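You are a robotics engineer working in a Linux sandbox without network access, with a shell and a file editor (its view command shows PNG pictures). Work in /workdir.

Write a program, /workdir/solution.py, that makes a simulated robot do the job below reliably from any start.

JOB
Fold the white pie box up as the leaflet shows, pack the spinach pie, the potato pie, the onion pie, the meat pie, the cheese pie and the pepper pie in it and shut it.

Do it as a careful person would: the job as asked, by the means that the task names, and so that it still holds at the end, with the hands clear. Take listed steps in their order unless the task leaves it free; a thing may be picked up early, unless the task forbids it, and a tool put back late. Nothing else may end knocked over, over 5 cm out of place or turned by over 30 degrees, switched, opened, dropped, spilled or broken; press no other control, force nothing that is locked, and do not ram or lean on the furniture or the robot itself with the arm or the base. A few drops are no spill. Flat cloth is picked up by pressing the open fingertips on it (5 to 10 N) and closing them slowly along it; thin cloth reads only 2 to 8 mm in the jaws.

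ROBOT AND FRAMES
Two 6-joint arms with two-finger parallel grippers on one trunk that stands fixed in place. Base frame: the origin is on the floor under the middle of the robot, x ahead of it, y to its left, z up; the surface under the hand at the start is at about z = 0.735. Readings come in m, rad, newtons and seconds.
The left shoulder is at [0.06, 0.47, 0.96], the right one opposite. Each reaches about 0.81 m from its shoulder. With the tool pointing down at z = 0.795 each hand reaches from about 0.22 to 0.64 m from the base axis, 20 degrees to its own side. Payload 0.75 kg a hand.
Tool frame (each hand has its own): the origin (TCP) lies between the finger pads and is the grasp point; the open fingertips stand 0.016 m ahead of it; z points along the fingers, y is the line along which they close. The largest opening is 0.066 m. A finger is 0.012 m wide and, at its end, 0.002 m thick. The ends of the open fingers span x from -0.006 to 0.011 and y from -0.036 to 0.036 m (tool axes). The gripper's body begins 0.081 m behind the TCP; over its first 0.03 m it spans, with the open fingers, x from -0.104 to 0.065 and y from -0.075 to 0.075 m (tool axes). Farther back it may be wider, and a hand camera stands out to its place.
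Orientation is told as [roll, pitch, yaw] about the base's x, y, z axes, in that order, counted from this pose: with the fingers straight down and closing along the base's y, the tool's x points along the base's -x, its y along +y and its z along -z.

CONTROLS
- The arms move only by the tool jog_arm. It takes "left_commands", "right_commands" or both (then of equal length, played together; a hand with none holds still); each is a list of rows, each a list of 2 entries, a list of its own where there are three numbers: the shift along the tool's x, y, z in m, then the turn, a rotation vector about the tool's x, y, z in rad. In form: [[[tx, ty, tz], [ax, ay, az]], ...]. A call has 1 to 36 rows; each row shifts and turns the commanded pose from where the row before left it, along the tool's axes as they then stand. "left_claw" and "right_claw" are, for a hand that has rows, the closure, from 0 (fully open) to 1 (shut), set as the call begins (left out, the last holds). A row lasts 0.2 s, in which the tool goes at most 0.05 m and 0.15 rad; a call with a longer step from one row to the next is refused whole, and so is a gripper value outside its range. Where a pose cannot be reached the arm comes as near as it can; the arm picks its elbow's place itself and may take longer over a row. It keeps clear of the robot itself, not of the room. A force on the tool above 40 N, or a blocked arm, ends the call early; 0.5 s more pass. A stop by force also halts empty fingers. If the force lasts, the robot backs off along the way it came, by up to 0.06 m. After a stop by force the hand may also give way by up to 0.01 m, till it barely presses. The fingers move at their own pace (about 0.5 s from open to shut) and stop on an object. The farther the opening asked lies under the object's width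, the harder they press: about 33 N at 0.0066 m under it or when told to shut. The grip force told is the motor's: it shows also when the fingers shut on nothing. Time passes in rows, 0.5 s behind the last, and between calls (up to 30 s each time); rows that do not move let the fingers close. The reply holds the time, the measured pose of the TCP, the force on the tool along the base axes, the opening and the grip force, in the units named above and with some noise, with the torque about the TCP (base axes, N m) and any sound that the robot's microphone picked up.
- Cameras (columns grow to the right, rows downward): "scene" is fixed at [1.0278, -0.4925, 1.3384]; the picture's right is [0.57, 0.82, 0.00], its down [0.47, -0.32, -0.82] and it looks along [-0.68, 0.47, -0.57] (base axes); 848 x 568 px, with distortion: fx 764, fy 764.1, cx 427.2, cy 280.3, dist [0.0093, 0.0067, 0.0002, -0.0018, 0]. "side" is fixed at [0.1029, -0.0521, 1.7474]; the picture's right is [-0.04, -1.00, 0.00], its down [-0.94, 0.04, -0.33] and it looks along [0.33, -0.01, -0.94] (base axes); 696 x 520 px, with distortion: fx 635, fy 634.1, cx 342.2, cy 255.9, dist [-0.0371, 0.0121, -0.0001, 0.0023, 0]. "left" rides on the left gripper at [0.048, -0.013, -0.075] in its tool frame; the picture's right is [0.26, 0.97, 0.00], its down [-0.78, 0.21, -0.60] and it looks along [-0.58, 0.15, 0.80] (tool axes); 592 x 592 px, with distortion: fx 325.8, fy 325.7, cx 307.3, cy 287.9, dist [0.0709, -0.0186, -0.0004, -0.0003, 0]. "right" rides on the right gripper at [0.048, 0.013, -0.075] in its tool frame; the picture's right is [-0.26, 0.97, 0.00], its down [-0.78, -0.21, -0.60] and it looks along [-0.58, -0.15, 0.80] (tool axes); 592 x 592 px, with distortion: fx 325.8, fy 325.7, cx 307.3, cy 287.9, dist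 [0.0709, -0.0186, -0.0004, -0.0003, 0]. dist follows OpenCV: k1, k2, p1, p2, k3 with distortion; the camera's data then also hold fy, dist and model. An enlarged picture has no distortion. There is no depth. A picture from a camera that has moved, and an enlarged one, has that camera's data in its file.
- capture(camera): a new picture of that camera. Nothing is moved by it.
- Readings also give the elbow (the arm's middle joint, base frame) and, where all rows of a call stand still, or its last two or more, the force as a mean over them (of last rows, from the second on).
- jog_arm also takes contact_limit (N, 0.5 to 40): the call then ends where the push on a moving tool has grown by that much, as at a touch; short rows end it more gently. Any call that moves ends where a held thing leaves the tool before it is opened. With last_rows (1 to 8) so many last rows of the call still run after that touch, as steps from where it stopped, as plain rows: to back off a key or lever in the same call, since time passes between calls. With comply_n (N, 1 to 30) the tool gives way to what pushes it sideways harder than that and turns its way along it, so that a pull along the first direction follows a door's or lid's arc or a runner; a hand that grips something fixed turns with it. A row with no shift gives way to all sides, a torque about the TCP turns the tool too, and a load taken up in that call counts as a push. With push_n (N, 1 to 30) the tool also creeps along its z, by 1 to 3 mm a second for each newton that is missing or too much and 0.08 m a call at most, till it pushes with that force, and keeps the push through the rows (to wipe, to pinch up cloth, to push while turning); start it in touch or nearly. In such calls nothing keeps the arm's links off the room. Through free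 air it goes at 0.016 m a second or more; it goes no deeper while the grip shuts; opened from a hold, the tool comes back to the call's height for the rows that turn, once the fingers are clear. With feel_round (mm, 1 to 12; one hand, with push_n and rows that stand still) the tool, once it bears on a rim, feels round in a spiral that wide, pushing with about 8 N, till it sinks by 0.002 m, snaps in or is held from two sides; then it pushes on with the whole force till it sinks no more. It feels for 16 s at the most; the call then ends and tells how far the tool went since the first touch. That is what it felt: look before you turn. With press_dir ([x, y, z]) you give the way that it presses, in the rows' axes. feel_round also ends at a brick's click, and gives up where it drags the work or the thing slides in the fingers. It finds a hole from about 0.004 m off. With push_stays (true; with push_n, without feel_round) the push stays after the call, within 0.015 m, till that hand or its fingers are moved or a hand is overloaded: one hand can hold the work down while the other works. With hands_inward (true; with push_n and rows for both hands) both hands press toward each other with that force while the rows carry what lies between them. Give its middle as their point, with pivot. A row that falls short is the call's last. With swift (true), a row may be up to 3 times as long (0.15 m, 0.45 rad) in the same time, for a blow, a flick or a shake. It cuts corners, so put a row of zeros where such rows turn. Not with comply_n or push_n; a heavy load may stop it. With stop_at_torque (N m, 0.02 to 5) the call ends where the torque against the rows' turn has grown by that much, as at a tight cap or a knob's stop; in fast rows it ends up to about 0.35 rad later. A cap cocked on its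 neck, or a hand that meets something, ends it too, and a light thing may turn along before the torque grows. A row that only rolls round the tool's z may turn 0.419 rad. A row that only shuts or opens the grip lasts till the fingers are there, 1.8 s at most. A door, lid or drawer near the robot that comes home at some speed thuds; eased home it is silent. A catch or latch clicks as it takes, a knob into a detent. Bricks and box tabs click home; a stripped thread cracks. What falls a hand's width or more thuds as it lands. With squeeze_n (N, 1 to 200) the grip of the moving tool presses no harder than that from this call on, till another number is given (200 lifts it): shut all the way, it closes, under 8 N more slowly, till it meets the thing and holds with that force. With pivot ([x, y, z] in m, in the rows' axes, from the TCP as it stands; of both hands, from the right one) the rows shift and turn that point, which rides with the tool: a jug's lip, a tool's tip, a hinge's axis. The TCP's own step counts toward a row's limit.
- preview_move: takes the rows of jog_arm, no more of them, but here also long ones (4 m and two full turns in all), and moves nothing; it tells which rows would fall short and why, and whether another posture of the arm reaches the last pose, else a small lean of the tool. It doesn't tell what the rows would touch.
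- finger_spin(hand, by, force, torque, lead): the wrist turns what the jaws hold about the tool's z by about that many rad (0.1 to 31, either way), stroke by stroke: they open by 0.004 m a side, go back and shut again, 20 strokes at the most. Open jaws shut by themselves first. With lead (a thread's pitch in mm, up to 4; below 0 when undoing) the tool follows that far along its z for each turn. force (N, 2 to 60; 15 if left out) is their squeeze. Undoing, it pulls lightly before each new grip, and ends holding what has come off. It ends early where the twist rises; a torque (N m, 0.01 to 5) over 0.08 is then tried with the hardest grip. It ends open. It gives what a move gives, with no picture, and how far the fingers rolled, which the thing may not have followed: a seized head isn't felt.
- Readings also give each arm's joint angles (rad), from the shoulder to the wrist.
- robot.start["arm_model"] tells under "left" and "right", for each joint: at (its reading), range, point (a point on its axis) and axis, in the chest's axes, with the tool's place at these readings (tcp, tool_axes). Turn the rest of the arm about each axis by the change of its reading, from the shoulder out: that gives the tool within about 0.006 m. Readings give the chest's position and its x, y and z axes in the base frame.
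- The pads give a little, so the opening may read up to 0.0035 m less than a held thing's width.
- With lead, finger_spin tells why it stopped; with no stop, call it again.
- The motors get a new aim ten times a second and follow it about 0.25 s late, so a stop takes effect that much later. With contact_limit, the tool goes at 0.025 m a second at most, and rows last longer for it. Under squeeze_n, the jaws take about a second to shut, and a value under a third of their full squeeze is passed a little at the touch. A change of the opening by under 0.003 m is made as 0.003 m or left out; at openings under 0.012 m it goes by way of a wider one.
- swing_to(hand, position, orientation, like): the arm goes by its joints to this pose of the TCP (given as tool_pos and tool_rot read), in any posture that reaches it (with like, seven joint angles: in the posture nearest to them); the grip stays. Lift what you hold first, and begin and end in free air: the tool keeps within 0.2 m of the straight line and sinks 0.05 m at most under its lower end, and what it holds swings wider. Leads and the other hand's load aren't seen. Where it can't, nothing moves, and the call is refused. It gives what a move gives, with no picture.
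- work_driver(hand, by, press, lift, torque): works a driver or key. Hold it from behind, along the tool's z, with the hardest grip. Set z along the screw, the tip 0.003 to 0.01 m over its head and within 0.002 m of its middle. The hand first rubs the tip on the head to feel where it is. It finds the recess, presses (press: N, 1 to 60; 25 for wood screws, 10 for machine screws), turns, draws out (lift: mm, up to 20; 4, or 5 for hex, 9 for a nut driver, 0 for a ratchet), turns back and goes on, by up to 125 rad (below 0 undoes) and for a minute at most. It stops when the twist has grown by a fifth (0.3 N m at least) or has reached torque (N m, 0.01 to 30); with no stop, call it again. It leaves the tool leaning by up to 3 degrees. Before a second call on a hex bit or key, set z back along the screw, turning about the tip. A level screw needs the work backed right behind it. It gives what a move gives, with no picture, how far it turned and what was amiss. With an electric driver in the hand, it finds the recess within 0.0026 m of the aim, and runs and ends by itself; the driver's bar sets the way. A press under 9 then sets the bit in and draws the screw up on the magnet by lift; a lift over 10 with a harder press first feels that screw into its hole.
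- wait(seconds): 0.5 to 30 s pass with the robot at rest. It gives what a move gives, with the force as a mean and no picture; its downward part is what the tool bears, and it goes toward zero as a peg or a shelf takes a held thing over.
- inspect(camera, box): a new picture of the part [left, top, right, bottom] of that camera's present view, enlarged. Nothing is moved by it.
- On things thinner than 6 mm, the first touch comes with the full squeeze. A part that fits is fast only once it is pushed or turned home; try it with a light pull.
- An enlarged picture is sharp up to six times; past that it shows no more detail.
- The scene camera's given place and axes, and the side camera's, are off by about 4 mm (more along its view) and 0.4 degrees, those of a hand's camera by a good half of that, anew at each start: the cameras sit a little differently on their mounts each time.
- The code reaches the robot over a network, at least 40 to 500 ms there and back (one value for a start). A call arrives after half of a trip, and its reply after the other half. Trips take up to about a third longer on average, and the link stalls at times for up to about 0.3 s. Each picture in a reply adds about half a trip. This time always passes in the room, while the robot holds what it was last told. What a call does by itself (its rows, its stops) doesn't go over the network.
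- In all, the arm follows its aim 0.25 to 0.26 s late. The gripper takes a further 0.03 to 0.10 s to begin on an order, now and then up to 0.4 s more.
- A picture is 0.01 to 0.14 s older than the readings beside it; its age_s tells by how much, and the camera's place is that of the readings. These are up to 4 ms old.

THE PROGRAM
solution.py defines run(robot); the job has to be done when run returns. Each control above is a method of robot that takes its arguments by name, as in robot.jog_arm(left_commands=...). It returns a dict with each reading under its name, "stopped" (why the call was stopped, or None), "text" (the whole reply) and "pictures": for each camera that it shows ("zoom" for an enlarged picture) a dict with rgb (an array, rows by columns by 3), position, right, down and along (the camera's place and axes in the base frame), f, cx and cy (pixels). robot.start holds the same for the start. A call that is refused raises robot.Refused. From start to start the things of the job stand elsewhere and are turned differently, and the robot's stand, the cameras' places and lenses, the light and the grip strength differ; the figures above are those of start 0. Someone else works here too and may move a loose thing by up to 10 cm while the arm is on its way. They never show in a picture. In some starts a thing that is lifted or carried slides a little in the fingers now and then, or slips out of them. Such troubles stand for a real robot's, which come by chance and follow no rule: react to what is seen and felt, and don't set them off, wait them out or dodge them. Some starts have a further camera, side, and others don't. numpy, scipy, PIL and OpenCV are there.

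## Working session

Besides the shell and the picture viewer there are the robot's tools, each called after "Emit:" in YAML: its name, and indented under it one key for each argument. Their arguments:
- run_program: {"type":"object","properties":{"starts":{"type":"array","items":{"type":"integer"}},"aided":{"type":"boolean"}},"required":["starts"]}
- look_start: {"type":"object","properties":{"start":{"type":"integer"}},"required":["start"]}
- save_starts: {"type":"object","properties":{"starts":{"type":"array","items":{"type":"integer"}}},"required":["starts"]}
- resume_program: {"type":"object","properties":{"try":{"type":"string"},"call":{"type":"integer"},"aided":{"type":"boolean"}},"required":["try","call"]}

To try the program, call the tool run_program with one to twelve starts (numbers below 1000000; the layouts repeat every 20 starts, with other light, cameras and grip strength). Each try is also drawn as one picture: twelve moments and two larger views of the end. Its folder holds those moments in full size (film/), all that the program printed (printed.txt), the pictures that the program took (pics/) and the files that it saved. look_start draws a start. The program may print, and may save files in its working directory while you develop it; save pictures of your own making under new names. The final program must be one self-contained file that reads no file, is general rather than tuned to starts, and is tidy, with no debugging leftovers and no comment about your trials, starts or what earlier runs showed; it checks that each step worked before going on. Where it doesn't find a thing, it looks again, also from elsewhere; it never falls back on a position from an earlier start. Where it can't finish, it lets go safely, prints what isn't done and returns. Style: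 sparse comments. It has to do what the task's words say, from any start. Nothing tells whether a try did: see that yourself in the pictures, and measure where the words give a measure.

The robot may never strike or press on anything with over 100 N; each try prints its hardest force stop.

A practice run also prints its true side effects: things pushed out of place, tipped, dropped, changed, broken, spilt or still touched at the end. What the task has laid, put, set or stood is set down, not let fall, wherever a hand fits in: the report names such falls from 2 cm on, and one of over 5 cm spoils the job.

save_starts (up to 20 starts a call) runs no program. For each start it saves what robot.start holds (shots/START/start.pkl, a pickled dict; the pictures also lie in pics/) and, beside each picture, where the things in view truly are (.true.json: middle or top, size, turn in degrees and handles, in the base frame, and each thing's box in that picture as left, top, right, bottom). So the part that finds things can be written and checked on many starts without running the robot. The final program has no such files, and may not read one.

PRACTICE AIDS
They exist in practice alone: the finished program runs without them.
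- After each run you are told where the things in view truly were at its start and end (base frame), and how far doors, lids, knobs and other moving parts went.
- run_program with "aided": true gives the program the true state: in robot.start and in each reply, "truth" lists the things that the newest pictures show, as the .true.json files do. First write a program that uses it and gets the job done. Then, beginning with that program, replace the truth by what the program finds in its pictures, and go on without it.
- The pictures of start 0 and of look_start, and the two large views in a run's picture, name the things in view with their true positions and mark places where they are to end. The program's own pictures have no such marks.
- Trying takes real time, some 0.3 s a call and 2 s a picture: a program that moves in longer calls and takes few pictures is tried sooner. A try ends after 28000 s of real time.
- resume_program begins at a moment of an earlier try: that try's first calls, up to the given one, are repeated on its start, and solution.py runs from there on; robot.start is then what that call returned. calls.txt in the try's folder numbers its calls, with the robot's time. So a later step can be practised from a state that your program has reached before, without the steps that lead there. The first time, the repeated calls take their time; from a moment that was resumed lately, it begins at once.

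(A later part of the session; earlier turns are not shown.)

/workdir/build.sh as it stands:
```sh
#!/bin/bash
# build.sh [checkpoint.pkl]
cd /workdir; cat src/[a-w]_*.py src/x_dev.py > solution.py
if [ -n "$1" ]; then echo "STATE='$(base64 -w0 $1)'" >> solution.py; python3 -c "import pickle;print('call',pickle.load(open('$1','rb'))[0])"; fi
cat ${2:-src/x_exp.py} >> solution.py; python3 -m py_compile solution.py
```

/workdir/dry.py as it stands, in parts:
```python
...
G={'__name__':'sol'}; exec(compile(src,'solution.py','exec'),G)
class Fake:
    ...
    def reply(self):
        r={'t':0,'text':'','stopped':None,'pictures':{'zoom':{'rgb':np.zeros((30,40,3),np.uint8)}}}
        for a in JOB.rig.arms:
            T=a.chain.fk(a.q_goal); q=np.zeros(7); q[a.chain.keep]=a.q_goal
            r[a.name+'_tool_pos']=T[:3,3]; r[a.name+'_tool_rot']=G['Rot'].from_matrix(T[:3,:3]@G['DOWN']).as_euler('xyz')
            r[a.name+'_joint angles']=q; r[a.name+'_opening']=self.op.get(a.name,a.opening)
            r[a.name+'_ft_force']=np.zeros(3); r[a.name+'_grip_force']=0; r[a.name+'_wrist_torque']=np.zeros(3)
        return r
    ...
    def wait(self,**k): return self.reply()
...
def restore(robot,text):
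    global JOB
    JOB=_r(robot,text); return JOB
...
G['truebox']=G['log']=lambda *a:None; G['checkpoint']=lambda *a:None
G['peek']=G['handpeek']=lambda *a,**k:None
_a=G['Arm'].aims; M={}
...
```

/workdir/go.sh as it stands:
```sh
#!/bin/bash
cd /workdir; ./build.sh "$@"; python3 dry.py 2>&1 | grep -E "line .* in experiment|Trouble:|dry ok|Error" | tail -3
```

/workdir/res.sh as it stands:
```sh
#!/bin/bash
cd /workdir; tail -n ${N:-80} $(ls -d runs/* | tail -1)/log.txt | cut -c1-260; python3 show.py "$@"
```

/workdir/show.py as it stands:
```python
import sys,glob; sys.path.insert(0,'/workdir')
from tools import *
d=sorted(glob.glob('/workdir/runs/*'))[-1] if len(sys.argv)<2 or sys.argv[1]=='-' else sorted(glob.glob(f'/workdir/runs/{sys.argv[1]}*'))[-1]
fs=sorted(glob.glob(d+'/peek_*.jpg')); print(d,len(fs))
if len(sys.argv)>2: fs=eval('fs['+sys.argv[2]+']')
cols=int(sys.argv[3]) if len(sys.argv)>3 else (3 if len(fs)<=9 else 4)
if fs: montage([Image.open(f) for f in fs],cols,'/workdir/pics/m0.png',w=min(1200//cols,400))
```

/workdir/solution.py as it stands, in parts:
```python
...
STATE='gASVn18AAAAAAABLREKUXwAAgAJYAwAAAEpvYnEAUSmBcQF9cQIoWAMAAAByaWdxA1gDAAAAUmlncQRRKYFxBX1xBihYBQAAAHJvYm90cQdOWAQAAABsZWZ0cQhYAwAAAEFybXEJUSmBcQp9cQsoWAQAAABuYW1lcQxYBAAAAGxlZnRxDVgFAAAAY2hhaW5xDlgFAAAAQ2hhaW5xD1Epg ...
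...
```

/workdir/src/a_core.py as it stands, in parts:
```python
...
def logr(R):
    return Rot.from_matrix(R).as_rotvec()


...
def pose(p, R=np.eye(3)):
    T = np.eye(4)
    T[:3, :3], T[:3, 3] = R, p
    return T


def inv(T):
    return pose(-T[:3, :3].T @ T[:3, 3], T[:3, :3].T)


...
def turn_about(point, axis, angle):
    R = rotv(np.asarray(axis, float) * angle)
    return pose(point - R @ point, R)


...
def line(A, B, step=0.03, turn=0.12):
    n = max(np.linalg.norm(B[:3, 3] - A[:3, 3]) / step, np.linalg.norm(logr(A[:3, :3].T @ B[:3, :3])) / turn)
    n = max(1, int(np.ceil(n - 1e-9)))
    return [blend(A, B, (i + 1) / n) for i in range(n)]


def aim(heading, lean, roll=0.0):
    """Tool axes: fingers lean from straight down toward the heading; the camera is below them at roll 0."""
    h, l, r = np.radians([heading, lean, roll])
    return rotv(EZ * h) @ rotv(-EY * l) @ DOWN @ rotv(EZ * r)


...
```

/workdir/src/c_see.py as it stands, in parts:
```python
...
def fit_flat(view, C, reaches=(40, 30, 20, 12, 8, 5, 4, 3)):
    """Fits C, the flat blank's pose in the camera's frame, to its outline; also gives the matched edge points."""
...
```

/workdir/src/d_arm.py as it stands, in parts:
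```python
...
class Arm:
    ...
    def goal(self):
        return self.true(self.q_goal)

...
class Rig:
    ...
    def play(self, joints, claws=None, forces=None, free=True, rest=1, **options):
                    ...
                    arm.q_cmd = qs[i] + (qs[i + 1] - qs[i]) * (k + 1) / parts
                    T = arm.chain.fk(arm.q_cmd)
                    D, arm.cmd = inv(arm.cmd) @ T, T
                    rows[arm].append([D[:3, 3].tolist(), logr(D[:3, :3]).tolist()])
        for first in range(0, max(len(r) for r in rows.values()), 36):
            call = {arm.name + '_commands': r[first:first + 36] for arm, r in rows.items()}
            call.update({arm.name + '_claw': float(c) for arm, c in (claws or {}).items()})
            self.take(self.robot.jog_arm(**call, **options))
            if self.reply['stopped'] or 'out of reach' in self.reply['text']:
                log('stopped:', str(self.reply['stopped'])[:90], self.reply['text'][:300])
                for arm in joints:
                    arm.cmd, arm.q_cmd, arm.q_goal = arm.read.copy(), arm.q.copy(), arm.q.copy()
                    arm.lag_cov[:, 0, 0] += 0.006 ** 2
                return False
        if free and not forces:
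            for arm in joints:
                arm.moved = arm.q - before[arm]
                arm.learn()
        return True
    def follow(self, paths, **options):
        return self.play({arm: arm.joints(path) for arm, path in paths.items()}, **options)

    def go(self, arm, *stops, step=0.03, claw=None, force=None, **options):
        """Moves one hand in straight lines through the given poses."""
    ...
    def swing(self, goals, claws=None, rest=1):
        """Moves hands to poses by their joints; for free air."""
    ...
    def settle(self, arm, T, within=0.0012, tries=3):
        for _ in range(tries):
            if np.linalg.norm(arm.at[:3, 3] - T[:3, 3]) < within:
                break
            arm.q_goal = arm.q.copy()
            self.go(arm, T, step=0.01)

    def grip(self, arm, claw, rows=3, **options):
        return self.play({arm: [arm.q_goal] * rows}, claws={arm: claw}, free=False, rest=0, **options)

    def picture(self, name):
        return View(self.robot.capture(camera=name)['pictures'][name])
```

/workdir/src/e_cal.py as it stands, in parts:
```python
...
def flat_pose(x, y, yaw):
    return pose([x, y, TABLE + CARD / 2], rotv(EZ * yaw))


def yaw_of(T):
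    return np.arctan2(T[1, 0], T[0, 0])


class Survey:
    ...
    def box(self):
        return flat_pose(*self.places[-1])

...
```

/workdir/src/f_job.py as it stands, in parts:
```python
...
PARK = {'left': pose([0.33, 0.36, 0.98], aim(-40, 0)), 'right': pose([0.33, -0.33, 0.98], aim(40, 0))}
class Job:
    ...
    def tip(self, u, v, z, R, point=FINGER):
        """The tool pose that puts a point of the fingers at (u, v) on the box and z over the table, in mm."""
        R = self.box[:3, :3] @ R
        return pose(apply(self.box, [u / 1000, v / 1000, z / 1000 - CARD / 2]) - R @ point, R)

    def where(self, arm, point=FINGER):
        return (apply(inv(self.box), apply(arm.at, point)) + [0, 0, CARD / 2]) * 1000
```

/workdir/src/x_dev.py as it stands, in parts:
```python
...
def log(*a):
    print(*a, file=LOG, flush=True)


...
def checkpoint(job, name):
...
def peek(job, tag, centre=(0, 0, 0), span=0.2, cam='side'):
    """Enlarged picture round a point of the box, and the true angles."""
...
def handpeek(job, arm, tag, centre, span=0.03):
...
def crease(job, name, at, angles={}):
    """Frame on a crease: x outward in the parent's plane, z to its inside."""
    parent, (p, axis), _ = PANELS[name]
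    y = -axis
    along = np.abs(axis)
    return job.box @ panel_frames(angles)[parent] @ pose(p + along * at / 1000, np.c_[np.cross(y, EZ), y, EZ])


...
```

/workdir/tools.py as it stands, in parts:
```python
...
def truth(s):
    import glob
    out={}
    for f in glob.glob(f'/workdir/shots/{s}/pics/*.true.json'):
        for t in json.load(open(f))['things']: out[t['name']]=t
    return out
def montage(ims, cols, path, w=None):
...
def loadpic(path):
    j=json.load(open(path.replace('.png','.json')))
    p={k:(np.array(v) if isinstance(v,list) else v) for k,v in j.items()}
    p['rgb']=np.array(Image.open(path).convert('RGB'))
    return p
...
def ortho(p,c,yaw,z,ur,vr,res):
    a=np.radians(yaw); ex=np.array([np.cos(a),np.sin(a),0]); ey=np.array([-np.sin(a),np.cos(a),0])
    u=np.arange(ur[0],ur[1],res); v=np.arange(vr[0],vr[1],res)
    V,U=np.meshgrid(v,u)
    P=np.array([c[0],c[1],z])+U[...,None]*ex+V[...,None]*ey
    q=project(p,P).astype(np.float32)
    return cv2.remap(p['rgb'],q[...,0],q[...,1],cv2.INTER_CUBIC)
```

View /workdir/start0/pics/000_scene.png

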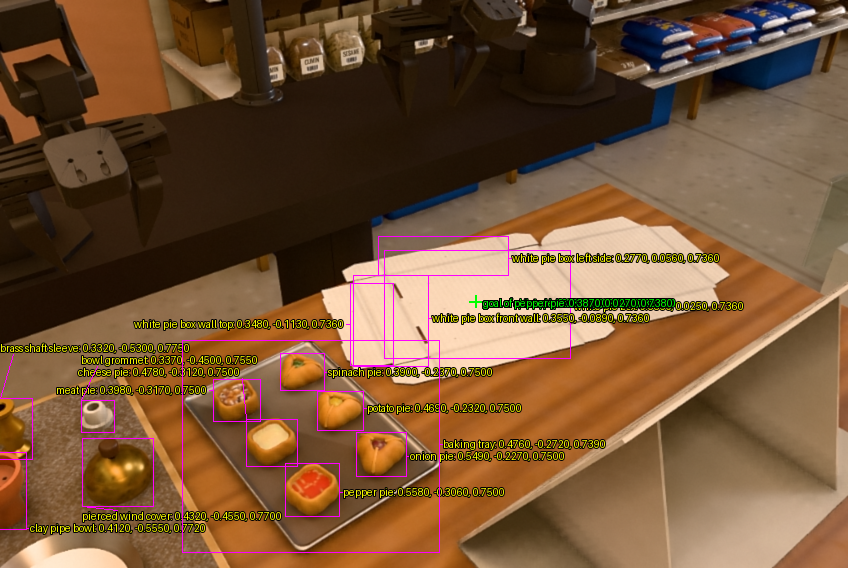

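```bash
cd /workdir && ls pics | head -80; ls runs; ls runs/036*/ ; cat runs/036*/calls.txt | tail -5
```

```text
m0.png
m1.png
002_start2
003_start13
004_start13
004_start6
005_start0
005_start9
006_start13
007_start13
008_start13
009_start13
010_start13
011_start13
012_start13
012_start24
012_start47
013_start13
014_start13
015_start13
016_start13
017_start13
018_start13
019_start13
020_start13
021_start13
022_start13
023_start13
024_start13
025_start13
026_start13
027_start13
028_start13
029_start13
030_start13
031_start13
032_start13
033_start13
034_start13
035_start13
036_start13
calls.txt
film
film.png
log.txt
peek_0070.jpg
peek_0072.jpg
peek_0075.jpg
peek_0077.jpg
peek_0080.jpg
peek_0082.jpg
peek_0085.jpg
peek_0087.jpg
peek_0091.jpg
peek_0093.jpg
peek_0099.jpg
peek_0101.jpg
peek_0104.jpg
pics
printed.txt
solution.py
trace.pkl
100 391.3 s jog_arm
101 391.4 s inspect
102 422.1 s wait
103 452.7 s wait
104 452.8 s inspect
```

```bash
cd /workdir && python3 -c "
from tools import *
import glob
ims=[Image.open(f'shots/{s}/pics/000_scene.png') for s in range(20)]
montage(ims[:20],5,'pics/m0.png',w=380)
"; cat shots/13/pics/000_side.true.json | head -c 2500
```

```text
{"time_s": 0.0, "things": [{"name": "white pie box", "centre": [0.437, 0.024, 0.736], "size": [0.183, 0.193, 0.003], "yaw": -1.0, "tilt": 0, "foot_top_z": [0.735, 0.738], "box": [274, 218, 375, 315]}, {"name": "spinach pie", "centre": [0.407, -0.229, 0.75], "size": [0.051, 0.049, 0.022], "yaw": -99.0, "tilt": 0, "foot_top_z": [0.739, 0.761], "box": [434, 279, 459, 304]}, {"name": "white pie box inside", "top": [0.437, 0.026, 0.738], "size": [0.156, 0.156], "yaw": -1.0}, {"name": "potato pie", "centre": [0.487, -0.234, 0.75], "size": [0.051, 0.049, 0.022], "yaw": -90.0, "tilt": 0, "foot_top_z": [0.739, 0.761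], "box": [439, 243, 464, 267]}, {"name": "onion pie", "centre": [0.567, -0.239, 0.75], "size": [0.051, 0.049, 0.022], "yaw": -81.0, "tilt": 0, "foot_top_z": [0.739, 0.761], "box": [444, 209, 468, 231]}, {"name": "meat pie", "centre": [0.406, -0.31, 0.75], "size": [0.044, 0.044, 0.022], "yaw": -99.0, "tilt": 0, "foot_top_z": [0.739, 0.761], "box": [473, 285, 497, 310]}, {"name": "cheese pie", "centre": [0.486, -0.314, 0.75], "size": [0.044, 0.044, 0.022], "yaw": -90.0, "tilt": 0, "foot_top_z": [0.739, 0.761], "box": [478, 249, 501, 272]}, {"name": "pepper pie", "centre": [0.566, -0.319, 0.75], "size": [0.044, 0.044, 0.022], "yaw": -81.0, "tilt": 0, "foot_top_z": [0.739, 0.761], "box": [483, 214, 497, 235]}, {"name": "pierced wind cover", "centre": [0.432, -0.455, 0.77], "size": [0.063, 0.063, 0.052], "yaw": -90.0, "tilt": 0, "foot_top_z": [0.744, 0.796], "box": [541, 277, 574, 310]}, {"name": "baking tray", "centre": [0.488, -0.274, 0.739], "size": [0.17, 0.26, 0.008], "yaw": -93.0, "tilt": 0, "foot_top_z": [0.735, 0.743], "box": [420, 195, 516, 326]}, {"name": "bowl grommet", "centre": [0.337, -0.45, 0.755], "size": [0.032, 0.032, 0.022], "yaw": -90.0, "tilt": 0, "foot_top_z": [0.744, 0.766], "box": [544, 331, 561, 348]}, {"name": "brass shaft sleeve", "centre": [0.332, -0.53, 0.775], "size": [0.032, 0.032, 0.062], "yaw": -90.0, "tilt": 0, "foot_top_z": [0.744, 0.806], "box": [585, 334, 609, 354]}, {"name": "clay pipe bowl", "centre": [0.412, -0.555, 0.772], "size": [0.055, 0.055, 0.056], "yaw": -90.0, "tilt": 0, "foot_top_z": [0.744, 0.8]}, {"name": "white pie box inner wall", "centre": [0.433, -0.143, 0.736], "handles": [[0.433, -0.156, 0.736]], "moves": "turns", "axis": [-1.0, 0.02, 0.0], "pivot": [0.433, -0.122, 0.736], "now": 0.0, "shut_open": [90.0, 0.0], "box": [388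, 235, 419, 318]}, {"name": "white pie box left side", "centre": [0.323, 0.027, 0.
```

View /workdir/pics/m0.png

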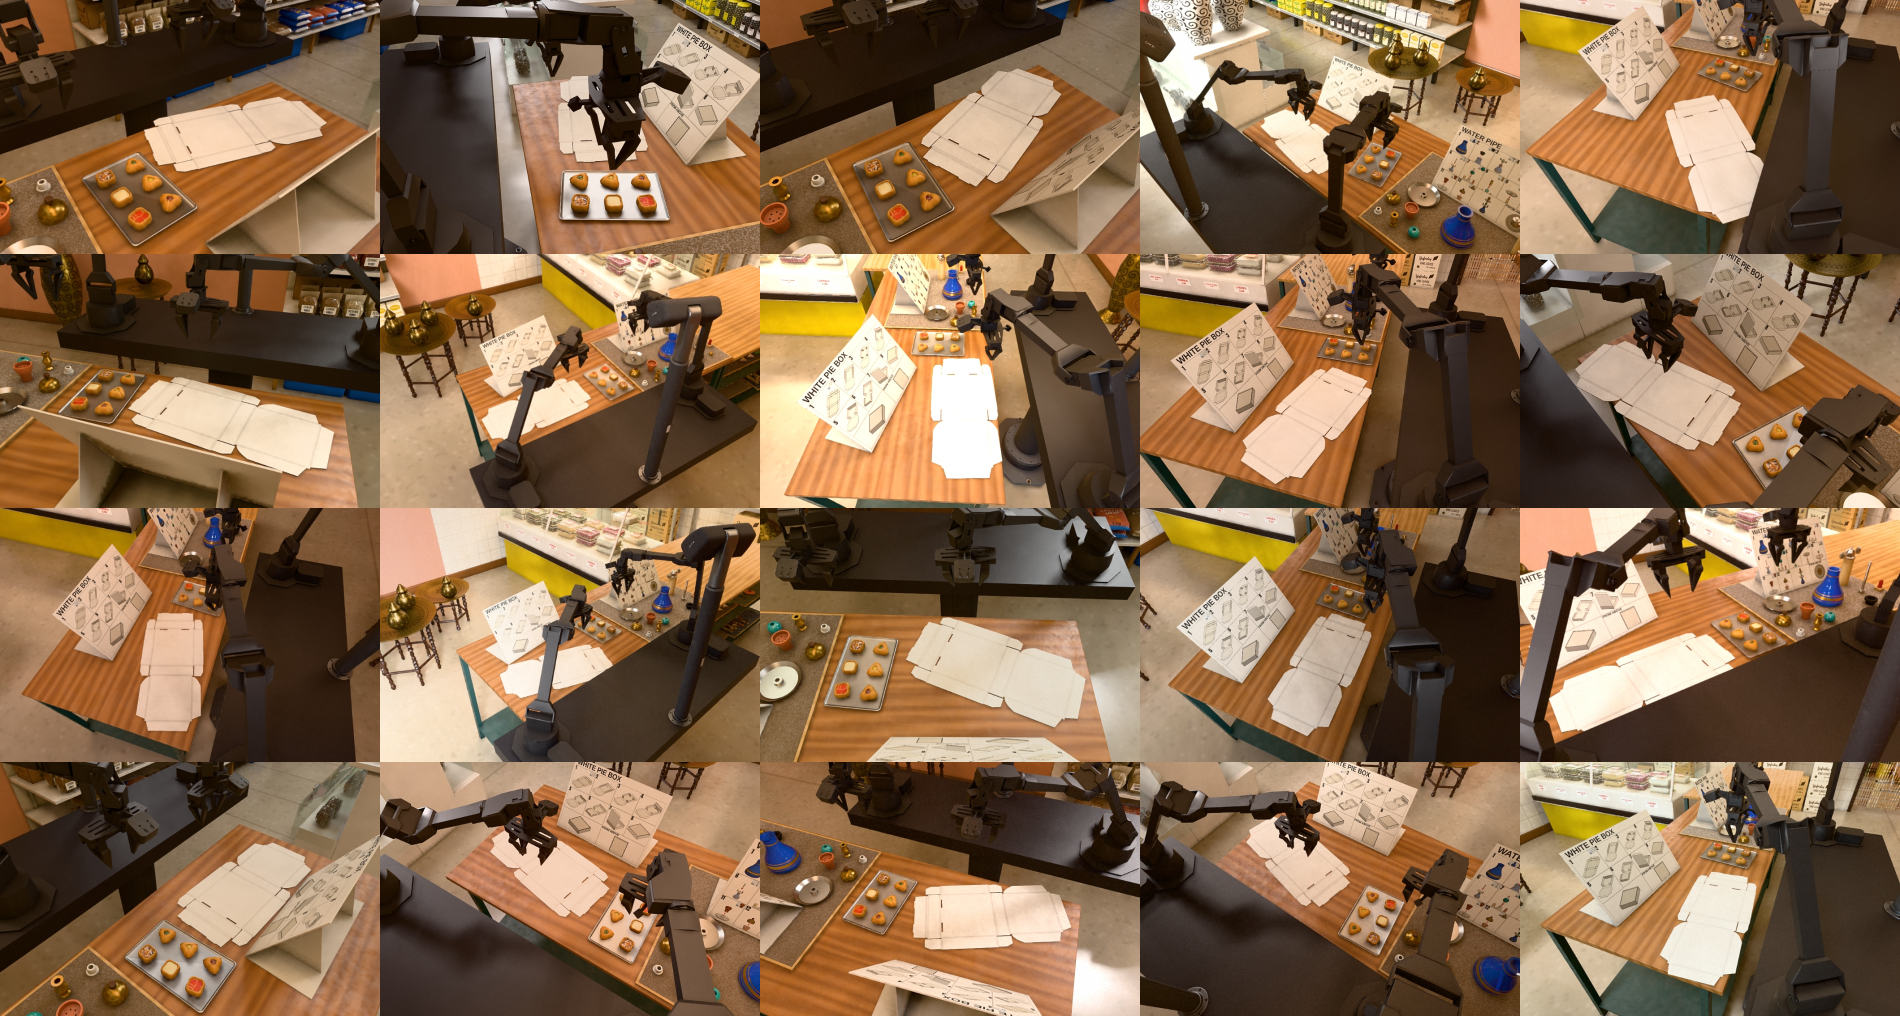

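```bash
cd /workdir && python3 -c "
import mujoco" 2>&1 | tail -1; python3 -c "
from tools import *
import os
names=set()
for s in range(20):
    t=truth(s); names|=set(t)
    b=t['white pie box']; r=t.get('baking tray',{})
    print(s,b['centre'][:2],b['yaw'],r.get('centre'),r.get('yaw'),'side' if os.path.exists(f'shots/{s}/pics/000_side.png') else '')
print([n for n in names if 'pie' not in n])
ims=[]
for s in range(20):
    acc=None
    for cam in ('side','scene'):
        f=f'shots/{s}/pics/000_{cam}.png'
        if os.path.exists(f):
            im=ortho(loadpic(f),(0,0),0,0.735,(0.15,0.85),(-0.45,0.55),0.0027); break
    im=im.copy()
    for x in (0.2,0.3,0.4,0.5,0.6,0.7): cv2.line(im,(0,int((x-.15)/.0027)),(400,int((x-.15)/.0027)),(0,255,0) if x in(.3,.6) else (0,120,0),1)
    for y in (-.2,0,.2,.4): cv2.line(im,(int((y+.45)/.0027),0),(int((y+.45)/.0027),300),(0,120,0),1)
    cv2.putText(im,str(s),(3,20),0,.7,(255,255,0),2); ims.append(im)
montage(ims,5,'pics/m0.png')
"
```

```text
0 [0.386, 0.025] -16.0 [0.476, -0.272, 0.739] -86.0 side
1 [0.509, 0.02] -10.0 None None side
2 [0.42, 0.02] 21.0 [0.459, -0.281, 0.739] -94.0 side
3 [0.424, 0.06] -7.0 None None side
4 [0.408, 0.109] 39.0 [0.444, -0.267, 0.739] -103.0 side
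5 [0.354, -0.029] -10.0 None None side
6 [0.432, 0.098] 1.0 None None side
7 [0.439, 0.042] 3.0 None None side
8 [0.461, 0.099] -17.0 None None side
9 [0.405, 0.06] 19.0 None None side
10 [0.447, 0.036] 16.0 [0.411, -0.279, 0.739] -94.0 side
11 [0.386, 0.034] -20.0 None None side
12 [0.427, 0.042] -21.0 None None side
13 [0.437, 0.024] -1.0 [0.488, -0.274, 0.739] -93.0 side
14 [0.384, 0.065] 3.0 [0.406, -0.249, 0.739] -91.0 side
15 [0.481, 0.016] -4.0 None None side
16 [0.497, 0.028] -12.0 None None side
17 [0.437, 0.036] 23.0 None None side
18 [0.424, 0.072] -14.0 None None side
19 [0.389, 0.064] 6.0 None None side
['bowl grommet', 'ash plate', 'glazed shaft bead', 'baking tray', 'brass shaft sleeve', 'clay pipe bowl']
```

View /workdir/pics/m0.png

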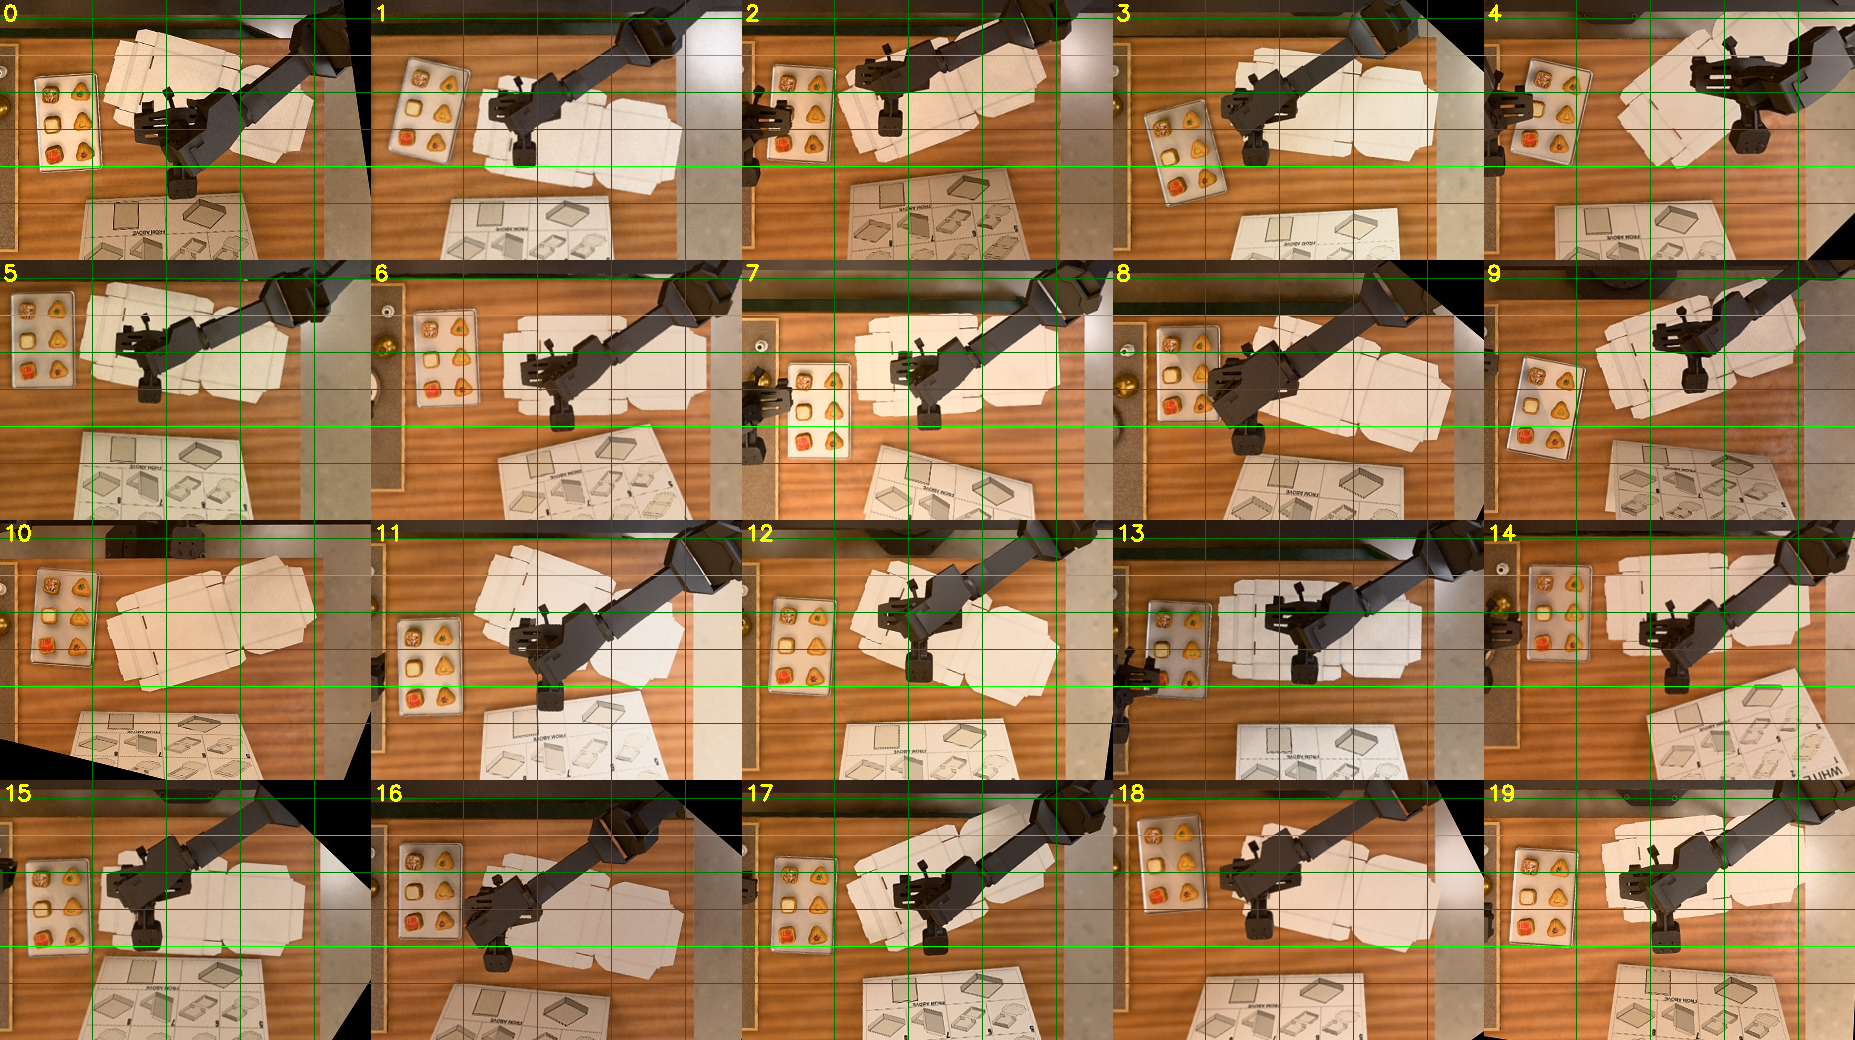

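```bash
cd /workdir
python3 - <<'E'
import re
s=open('src/x_dev.py').read()
s+='''

def snap(job, arm, tag=''):
    """Hand picture kept with its true camera pose and the true state, for work on the vision."""
    v = job.rig.picture(arm.name)
    r = job.rig.robot
    now = {k: t['now'] for k, t in r.truth.items() if 'now' in t}
    pickle.dump(dict(rgb=v.rgb, f=v.f, c=v.c, dist=v.dist, camera=arm.camera, at=arm.at, opening=arm.opening, box=job.box, now=now,
                     truth=r.truth.get(''), arm=arm.name, tag=tag), open(f'snap_{r.n:04d}.pkl', 'wb'))
    return v


def up(T, dz):
    return pose([0, 0, dz]) @ T
'''
open('src/x_dev.py','w').write(s)
s=open('dry.py').read()
s=s.replace("G['peek']=G['handpeek']=lambda *a,**k:None","G['peek']=G['handpeek']=G['snap']=lambda *a,**k:None\nG['flatlook']=lambda *a,**k:None")
open('dry.py','w').write(s)
E
cat >> src/x_dev.py <<'E'


def flatlook(job, arm, reaches=(20, 12, 8, 5, 4, 3)):
    v = snap(job, arm, 'flat')
    C, (P, _, _), share = fit_flat(v, inv(arm.camera) @ job.box, reaches)
    B = arm.camera @ C
    log('look', arm.name, B[:3, 3] * 1000, np.degrees(logr(B[:3, :3])), round(share, 2), len(P))
    return B
E
cat > src/x_exp.py <<'E'


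def shift(job, goal):
    rig = job.rig
    spots = {job.right: (-40, -115, aim(50, 20)), job.left: (30, 170, aim(-35, 20))}
    local = {a: inv(job.box) @ job.tip(u, v, 3, job.box[:3, :3].T @ R) for a, (u, v, R) in spots.items()}
    at = lambda a, B, dz=0: up(pose((B @ local[a])[:3, 3], spots[a][2]), dz)
    rig.swing({a: at(a, job.box, 0.06) for a in spots}, claws={a: 0.9 for a in spots})
    rig.follow({a: line(a.goal, at(a, job.box, 0.001), 0.015) for a in spots})
    press = {a: [0, 0, -8] for a in spots}
    rig.follow({a: [at(a, job.box)] * 2 for a in spots}, forces=press)
    way = line(job.box, goal, 0.012, 0.04)
    rig.follow({a: [at(a, B) for B in way] for a in spots}, forces=press)
    log('shifted', [(a.at[:3, 3] - a.goal[:3, 3]) * 1000 for a in spots])
    rig.follow({a: line(a.goal, at(a, goal, 0.07), 0.025) for a in spots}, forces={a: [0, 0, 0] for a in spots})
    job.box = goal


def eartrick(job, arm, s, lean, squeeze):
    rig = job.rig
    R = aim(90, lean)
    gap = 0.038
    rig.swing({arm: job.tip(s * 112, -146, 90, R)}, claws={arm: 1 - gap / 0.066})
    B = flatlook(job, arm)
    if B is not None:
        job.box = flat_pose(B[0, 3], B[1, 3], yaw_of(B))
    at = lambda z: job.tip(s * (93.2 + arm.opening * 500), -147, z, R)
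    rig.go(arm, at(8), step=0.02); rig.settle(arm, at(8), 0.0006)
    log('above', job.where(arm), arm.opening)
    rig.go(arm, at(0.6), step=0.004, force=[0, 0, 0])
    rig.go(arm, at(0), force=[0, 0, -3])
    log('down', job.where(arm)); handpeek(job, arm, 'down', (s * 110, -147, 0))
    rig.grip(arm, 1, rows=5, squeeze_n=squeeze, forces={arm: [0, 0, -3]})
    log('shut', job.where(arm), arm.opening); handpeek(job, arm, 'shut', (s * 110, -147, 0))
    T0 = arm.goal
    K = crease(job, ('side', s), 0)
    turn = lambda a: up(turn_about(K[:3, 3], -K[:3, 1], np.radians(a)) @ T0, 0.005 * min(1, a / 40))
    for a, b in ((0, 15), (15, 35), (35, 57)):
        rig.follow({arm: [turn(t) for t in np.linspace(a, b, 5)[1:]]}, forces={arm: [0, 0, 0]})
        log(b, arm.opening); peek(job, f'turn {b}', (s * 100, -110, 20), 0.09)
    rig.robot.wait(seconds=3)
    rig.follow({arm: [turn(t) for t in np.linspace(57, 30, 5)[1:]]})
    rig.grip(arm, 1 - 0.04 / 0.066)
    rig.go(arm, arm.goal @ pose([0.02, 0, -0.005]), up(arm.goal @ pose([0.02, 0, -0.03]), 0.05), step=0.015)
    peek(job, 'off', (s * 100, -110, 20), 0.09)


def experiment(robot):
    job = restore(robot, STATE); rig = job.rig; W = job.right; H = job.left
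    shift(job, flat_pose(0.41, 0.05, 0))
    rig.swing({H: PARK['left']}, claws={H: 0})
    peek(job, 'shifted', (0, 50, 0), 0.3)
    checkpoint(job, 'a')
    eartrick(job, W, -1, 0, 20)
    checkpoint(job, 'b')
    eartrick(job, W, 1, 12, 20)
E
ls runs/007*/; ./go.sh runs/007_start13/ck_cal.pkl
```

```text
calls.txt
ck_cal.pkl
film
film.png
log.txt
pics
printed.txt
solution.py
call 31
dry ok 28 calls 152 rows {'right': [array([ 0.51, -0.1 ,  0.86, -2.05,  0.3 , -1.08]), array([1.01, 1.19, 1.99, 0.63, 1.86, 1.02])], 'left': [array([ 0.38, -0.18,  1.78, -0.  ,  0.28, -0.27]), array([0.59, 0.63, 2.05, 0.04, 1.28, 0.01])]}
```

```bash
cd /workdir && grep -h "stopped:" runs/03[01]*/log.txt | head -3; python3 - <<'E'
s=open('src/d_arm.py').read()
s=s.replace("""            if self.reply['stopped'] or 'out of reach' in self.reply['text']:
                log('stopped:', str(self.reply['stopped'])[:90], self.reply['text'][:300])
""","""            if 'out of reach' in self.reply['text']:
                log('short:', self.reply['text'][:300])
            if self.reply['stopped']:
                log('stopped:', str(self.reply['stopped'])[:90], self.reply['text'][:300])
""")
open('src/d_arm.py','w').write(s)
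E
./go.sh runs/007_start13/ck_cal.pkl
```

```text
stopped: None
stopped: stopped in row 1 (right hand): the force on the tool passed its limit at 59 N (the reading
call 31
dry ok 28 calls 152 rows {'right': [array([ 0.51, -0.1 ,  0.86, -2.05,  0.3 , -1.08]), array([1.01, 1.19, 1.99, 0.63, 1.86, 1.02])], 'left': [array([ 0.38, -0.18,  1.78, -0.  ,  0.28, -0.27]), array([0.59, 0.63, 2.05, 0.04, 1.28, 0.01])]}
```

Emit:
resume_program:
  try: "007_start13"
  call: 31
  aided: true

```text
start 13: the program ran to its end; ended at 128 s after 52 calls; force stops 0; side effects: none; picture: runs/037_start13/film.png
truly, at the start (base frame, m): white pie box middle [0.437, 0.024, 0.736], turned -1.0 degrees; spinach pie middle [0.407, -0.229, 0.75], turned -99.0 degrees; white pie box inside top [0.437, 0.026, 0.738], turned -1.0 degrees; potato pie middle [0.487, -0.234, 0.75], turned -90.0 degrees; onion pie middle [0.567, -0.239, 0.75], turned -81.0 degrees; meat pie middle [0.406, -0.31, 0.75], turned -99.0 degrees; cheese pie middle [0.486, -0.314, 0.75], turned -90.0 degrees; pepper pie middle [0.566, -0.319, 0.75], turned -81.0 degrees; pierced wind cover middle [0.432, -0.455, 0.77], turned -90.0 degrees; baking tray middle [0.488, -0.274, 0.739], turned -93.0 degrees; bowl grommet middle [0.337, -0.45, 0.755], turned -90.0 degrees; brass shaft sleeve middle [0.332, -0.53, 0.775], turned -90.0 degrees; clay pipe bowl middle [0.412, -0.555, 0.772], turned -90.0 degrees; white pie box inner wall middle [0.433, -0.143, 0.736], turned to 0.0 degrees (shut 90.0, open 0.0); white pie box left side middle [0.323, 0.027, 0.736], turned to 0.0 degrees (shut 90.0, open 0.0); white pie box wall top middle [0.433, -0.119, 0.736], turned to 0.0 degrees (shut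 90.0, open 0.0)
truly, at the end (base frame, m): white pie box middle [0.411, 0.044, 0.737], turned -2.0 degrees; spinach pie middle [0.407, -0.229, 0.75], turned -99.0 degrees; white pie box inside top [0.411, 0.046, 0.738], turned -2.0 degrees; potato pie middle [0.487, -0.234, 0.75], turned -90.0 degrees; onion pie middle [0.567, -0.239, 0.75], turned -81.0 degrees; meat pie middle [0.406, -0.31, 0.75], turned -99.0 degrees; cheese pie middle [0.486, -0.314, 0.75], turned -90.0 degrees; pepper pie middle [0.566, -0.319, 0.75], turned -81.0 degrees; white pie box right front ear middle [0.52, -0.08, 0.737], turned to -0.0 degrees (shut 90.0, open 0.0); white pie box inner wall middle [0.406, -0.124, 0.737], turned to 0.0 degrees (shut 90.0, open 0.0); white pie box wall top middle [0.406, -0.099, 0.737], turned to -0.0 degrees (shut 90.0, open 0.0); white pie box front wall middle [0.407, -0.074, 0.737], turned to -0.0 degrees (shut 90.0, open 0.0); baking tray middle [0.488, -0.274, 0.739], turned -93.0 degrees; white pie box right side middle [0.524, 0.041, 0.737], turned to 0.9 degrees (shut 90.0, open 0.0); white pie box left front ear middle [0.294, -0.073, 0.737], turned to 1.2 degrees (shut 90.0, open 0.0); white pie box left lid wing middle [0.314, 0.281, 0.737], turned to 0.1 degrees (shut 90.0, open 0.0)
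truly, parts that move: white pie box inner wall turns from 90 (shut) to 0 (open) degrees: 0 at the start, 0 to 0 on the way, 0 at the end; white pie box left side turns from 90 (shut) to 0 (open) degrees: 0 at the start, -0.7 to 11.1 on the way, -0.2 at the end; white pie box wall top turns from 90 (shut) to 0 (open) degrees: 0 at the start, 0 to 0.1 on the way, -0 at the end; white pie box left lid wing turns from 90 (shut) to 0 (open) degrees: 0 at the start, 0 to 0.1 on the way, 0.1 at the end; white pie box lid flap turns from 90 (shut) to 0 (open) degrees: 0 at the start, 0 to 0 on the way, 0 at the end; white pie box lid turns from 90 (shut) to 0 (open) degrees: 0 at the start, 0 to 0 on the way, 0 at the end; white pie box front wall turns from 90 (shut) to 0 (open) degrees: -0 at the start, -0 to -0 on the way, -0 at the end; white pie box back wall turns from 90 (shut) to 0 (open) degrees: -0 at the start, -0 to -0 on the way, -0 at the end
```

```bash
cd /workdir && ./res.sh
```

```text
shifted [array([  7.5, -11. ,   1.8]), array([ 1. , -8.2,  1.6])]
@ 38 shifted [0.414, 0.043, 0.737] 1.0 0 {}
CHECKPOINT a 38
look right [413.7  42.3 735.6] [-0.1  0.2  0.6] 0.9 266
above [-112.4 -146.2    7. ] 0.0377
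down [-113.6 -148.     0.1]
@ 48 down [0.414, 0.043, 0.737] 1.0 0 {}
shut [-114.  -148.     0.2] 0.0299
@ 50 shut [0.412, 0.041, 0.737] 0.0 0 {}
15 0.0293
@ 52 turn 15 [0.416, 0.042, 0.74] -1.0 2 {'left front ear': -2.9, 'left side': 11.1}
stopped: stopped in row 4 (right hand): the held thing left the tool; the commanded pose is now the t: 89.6
left_tool_pos: [0.3298, 0.3679, 0.9769]
left_tool_rot: [0.014, 0.009, -0.64]
left_ft_force: [-0.7, 0.2, -0.2]
left_wrist_torque: [-0.02, -0.1, 0.0]
left_opening: 0.0661
left_grip_force: 0.0
left_joint angles: [0.374, -0.187, 0.0, 2.059, -0.016, 1.274, -0.264]
left_elbow: [0.0629, 0.4689, 1.2
35 0.0052
@ 54 turn 35 [0.416, 0.04, 0.737] -4.0 0 {'left front ear': 1.2, 'left side': -0.7, 'right side': 0.9}
57 0.0
@ 56 turn 57 [0.416, 0.04, 0.737] -4.0 0 {'left front ear': 1.2, 'left side': -0.7, 'right side': 0.9}
@ 61 off [0.416, 0.04, 0.737] -4.0 0 {'left front ear': 1.2}
CHECKPOINT b 61
look right [416.2  38.9 736.3] [ 0.   0.1 -4.2] 0.93 224
above [ 111.2 -146.4    8.4] 0.0371
down [ 111.4 -146.5    1. ]
@ 70 down [0.416, 0.04, 0.737] -4.0 0 {'left front ear': 1.2, 'right side': 0.9}
shut [ 107.2 -146.8    0.8] 0.0
@ 72 shut [0.411, 0.045, 0.737] -1.0 0 {'left front ear': 1.2, 'right side': 0.9}
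15 0.0
@ 74 turn 15 [0.411, 0.045, 0.737] -1.0 0 {'left front ear': 1.2, 'right side': 0.9}
35 0.0
@ 76 turn 35 [0.411, 0.045, 0.737] -1.0 0 {'left front ear': 1.2, 'right side': 0.9}
57 0.0
@ 78 turn 57 [0.411, 0.045, 0.737] -1.0 0 {'left front ear': 1.2, 'right side': 0.9}
@ 83 off [0.411, 0.044, 0.737] -2.0 0 {'left front ear': 1.2, 'right side': 0.9}
/workdir/runs/037_start13 13
```

View /workdir/pics/m0.png

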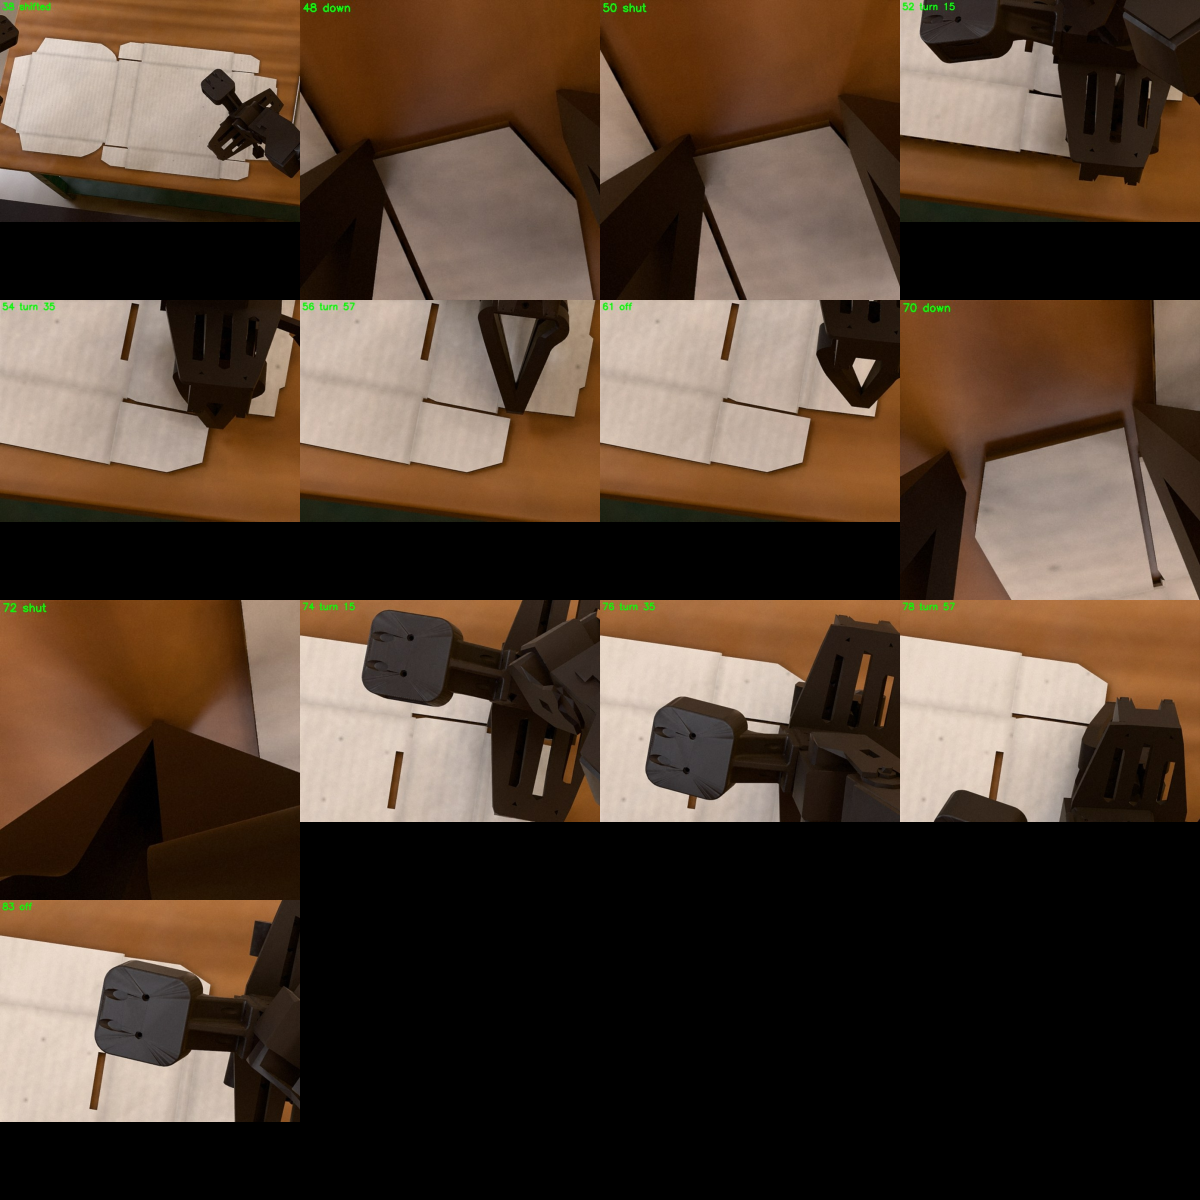

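```bash
cd /workdir && python3 -c "
from tools import *
ims=[Image.open(f'shots/{s}/pics/000_scene.png') for s in (1,12,15)]+[Image.open(f'shots/{s}/pics/000_side.png') for s in (1,12,4)]
montage(ims,3,'pics/m0.png',w=600)
"
```

```text
(no output)
```

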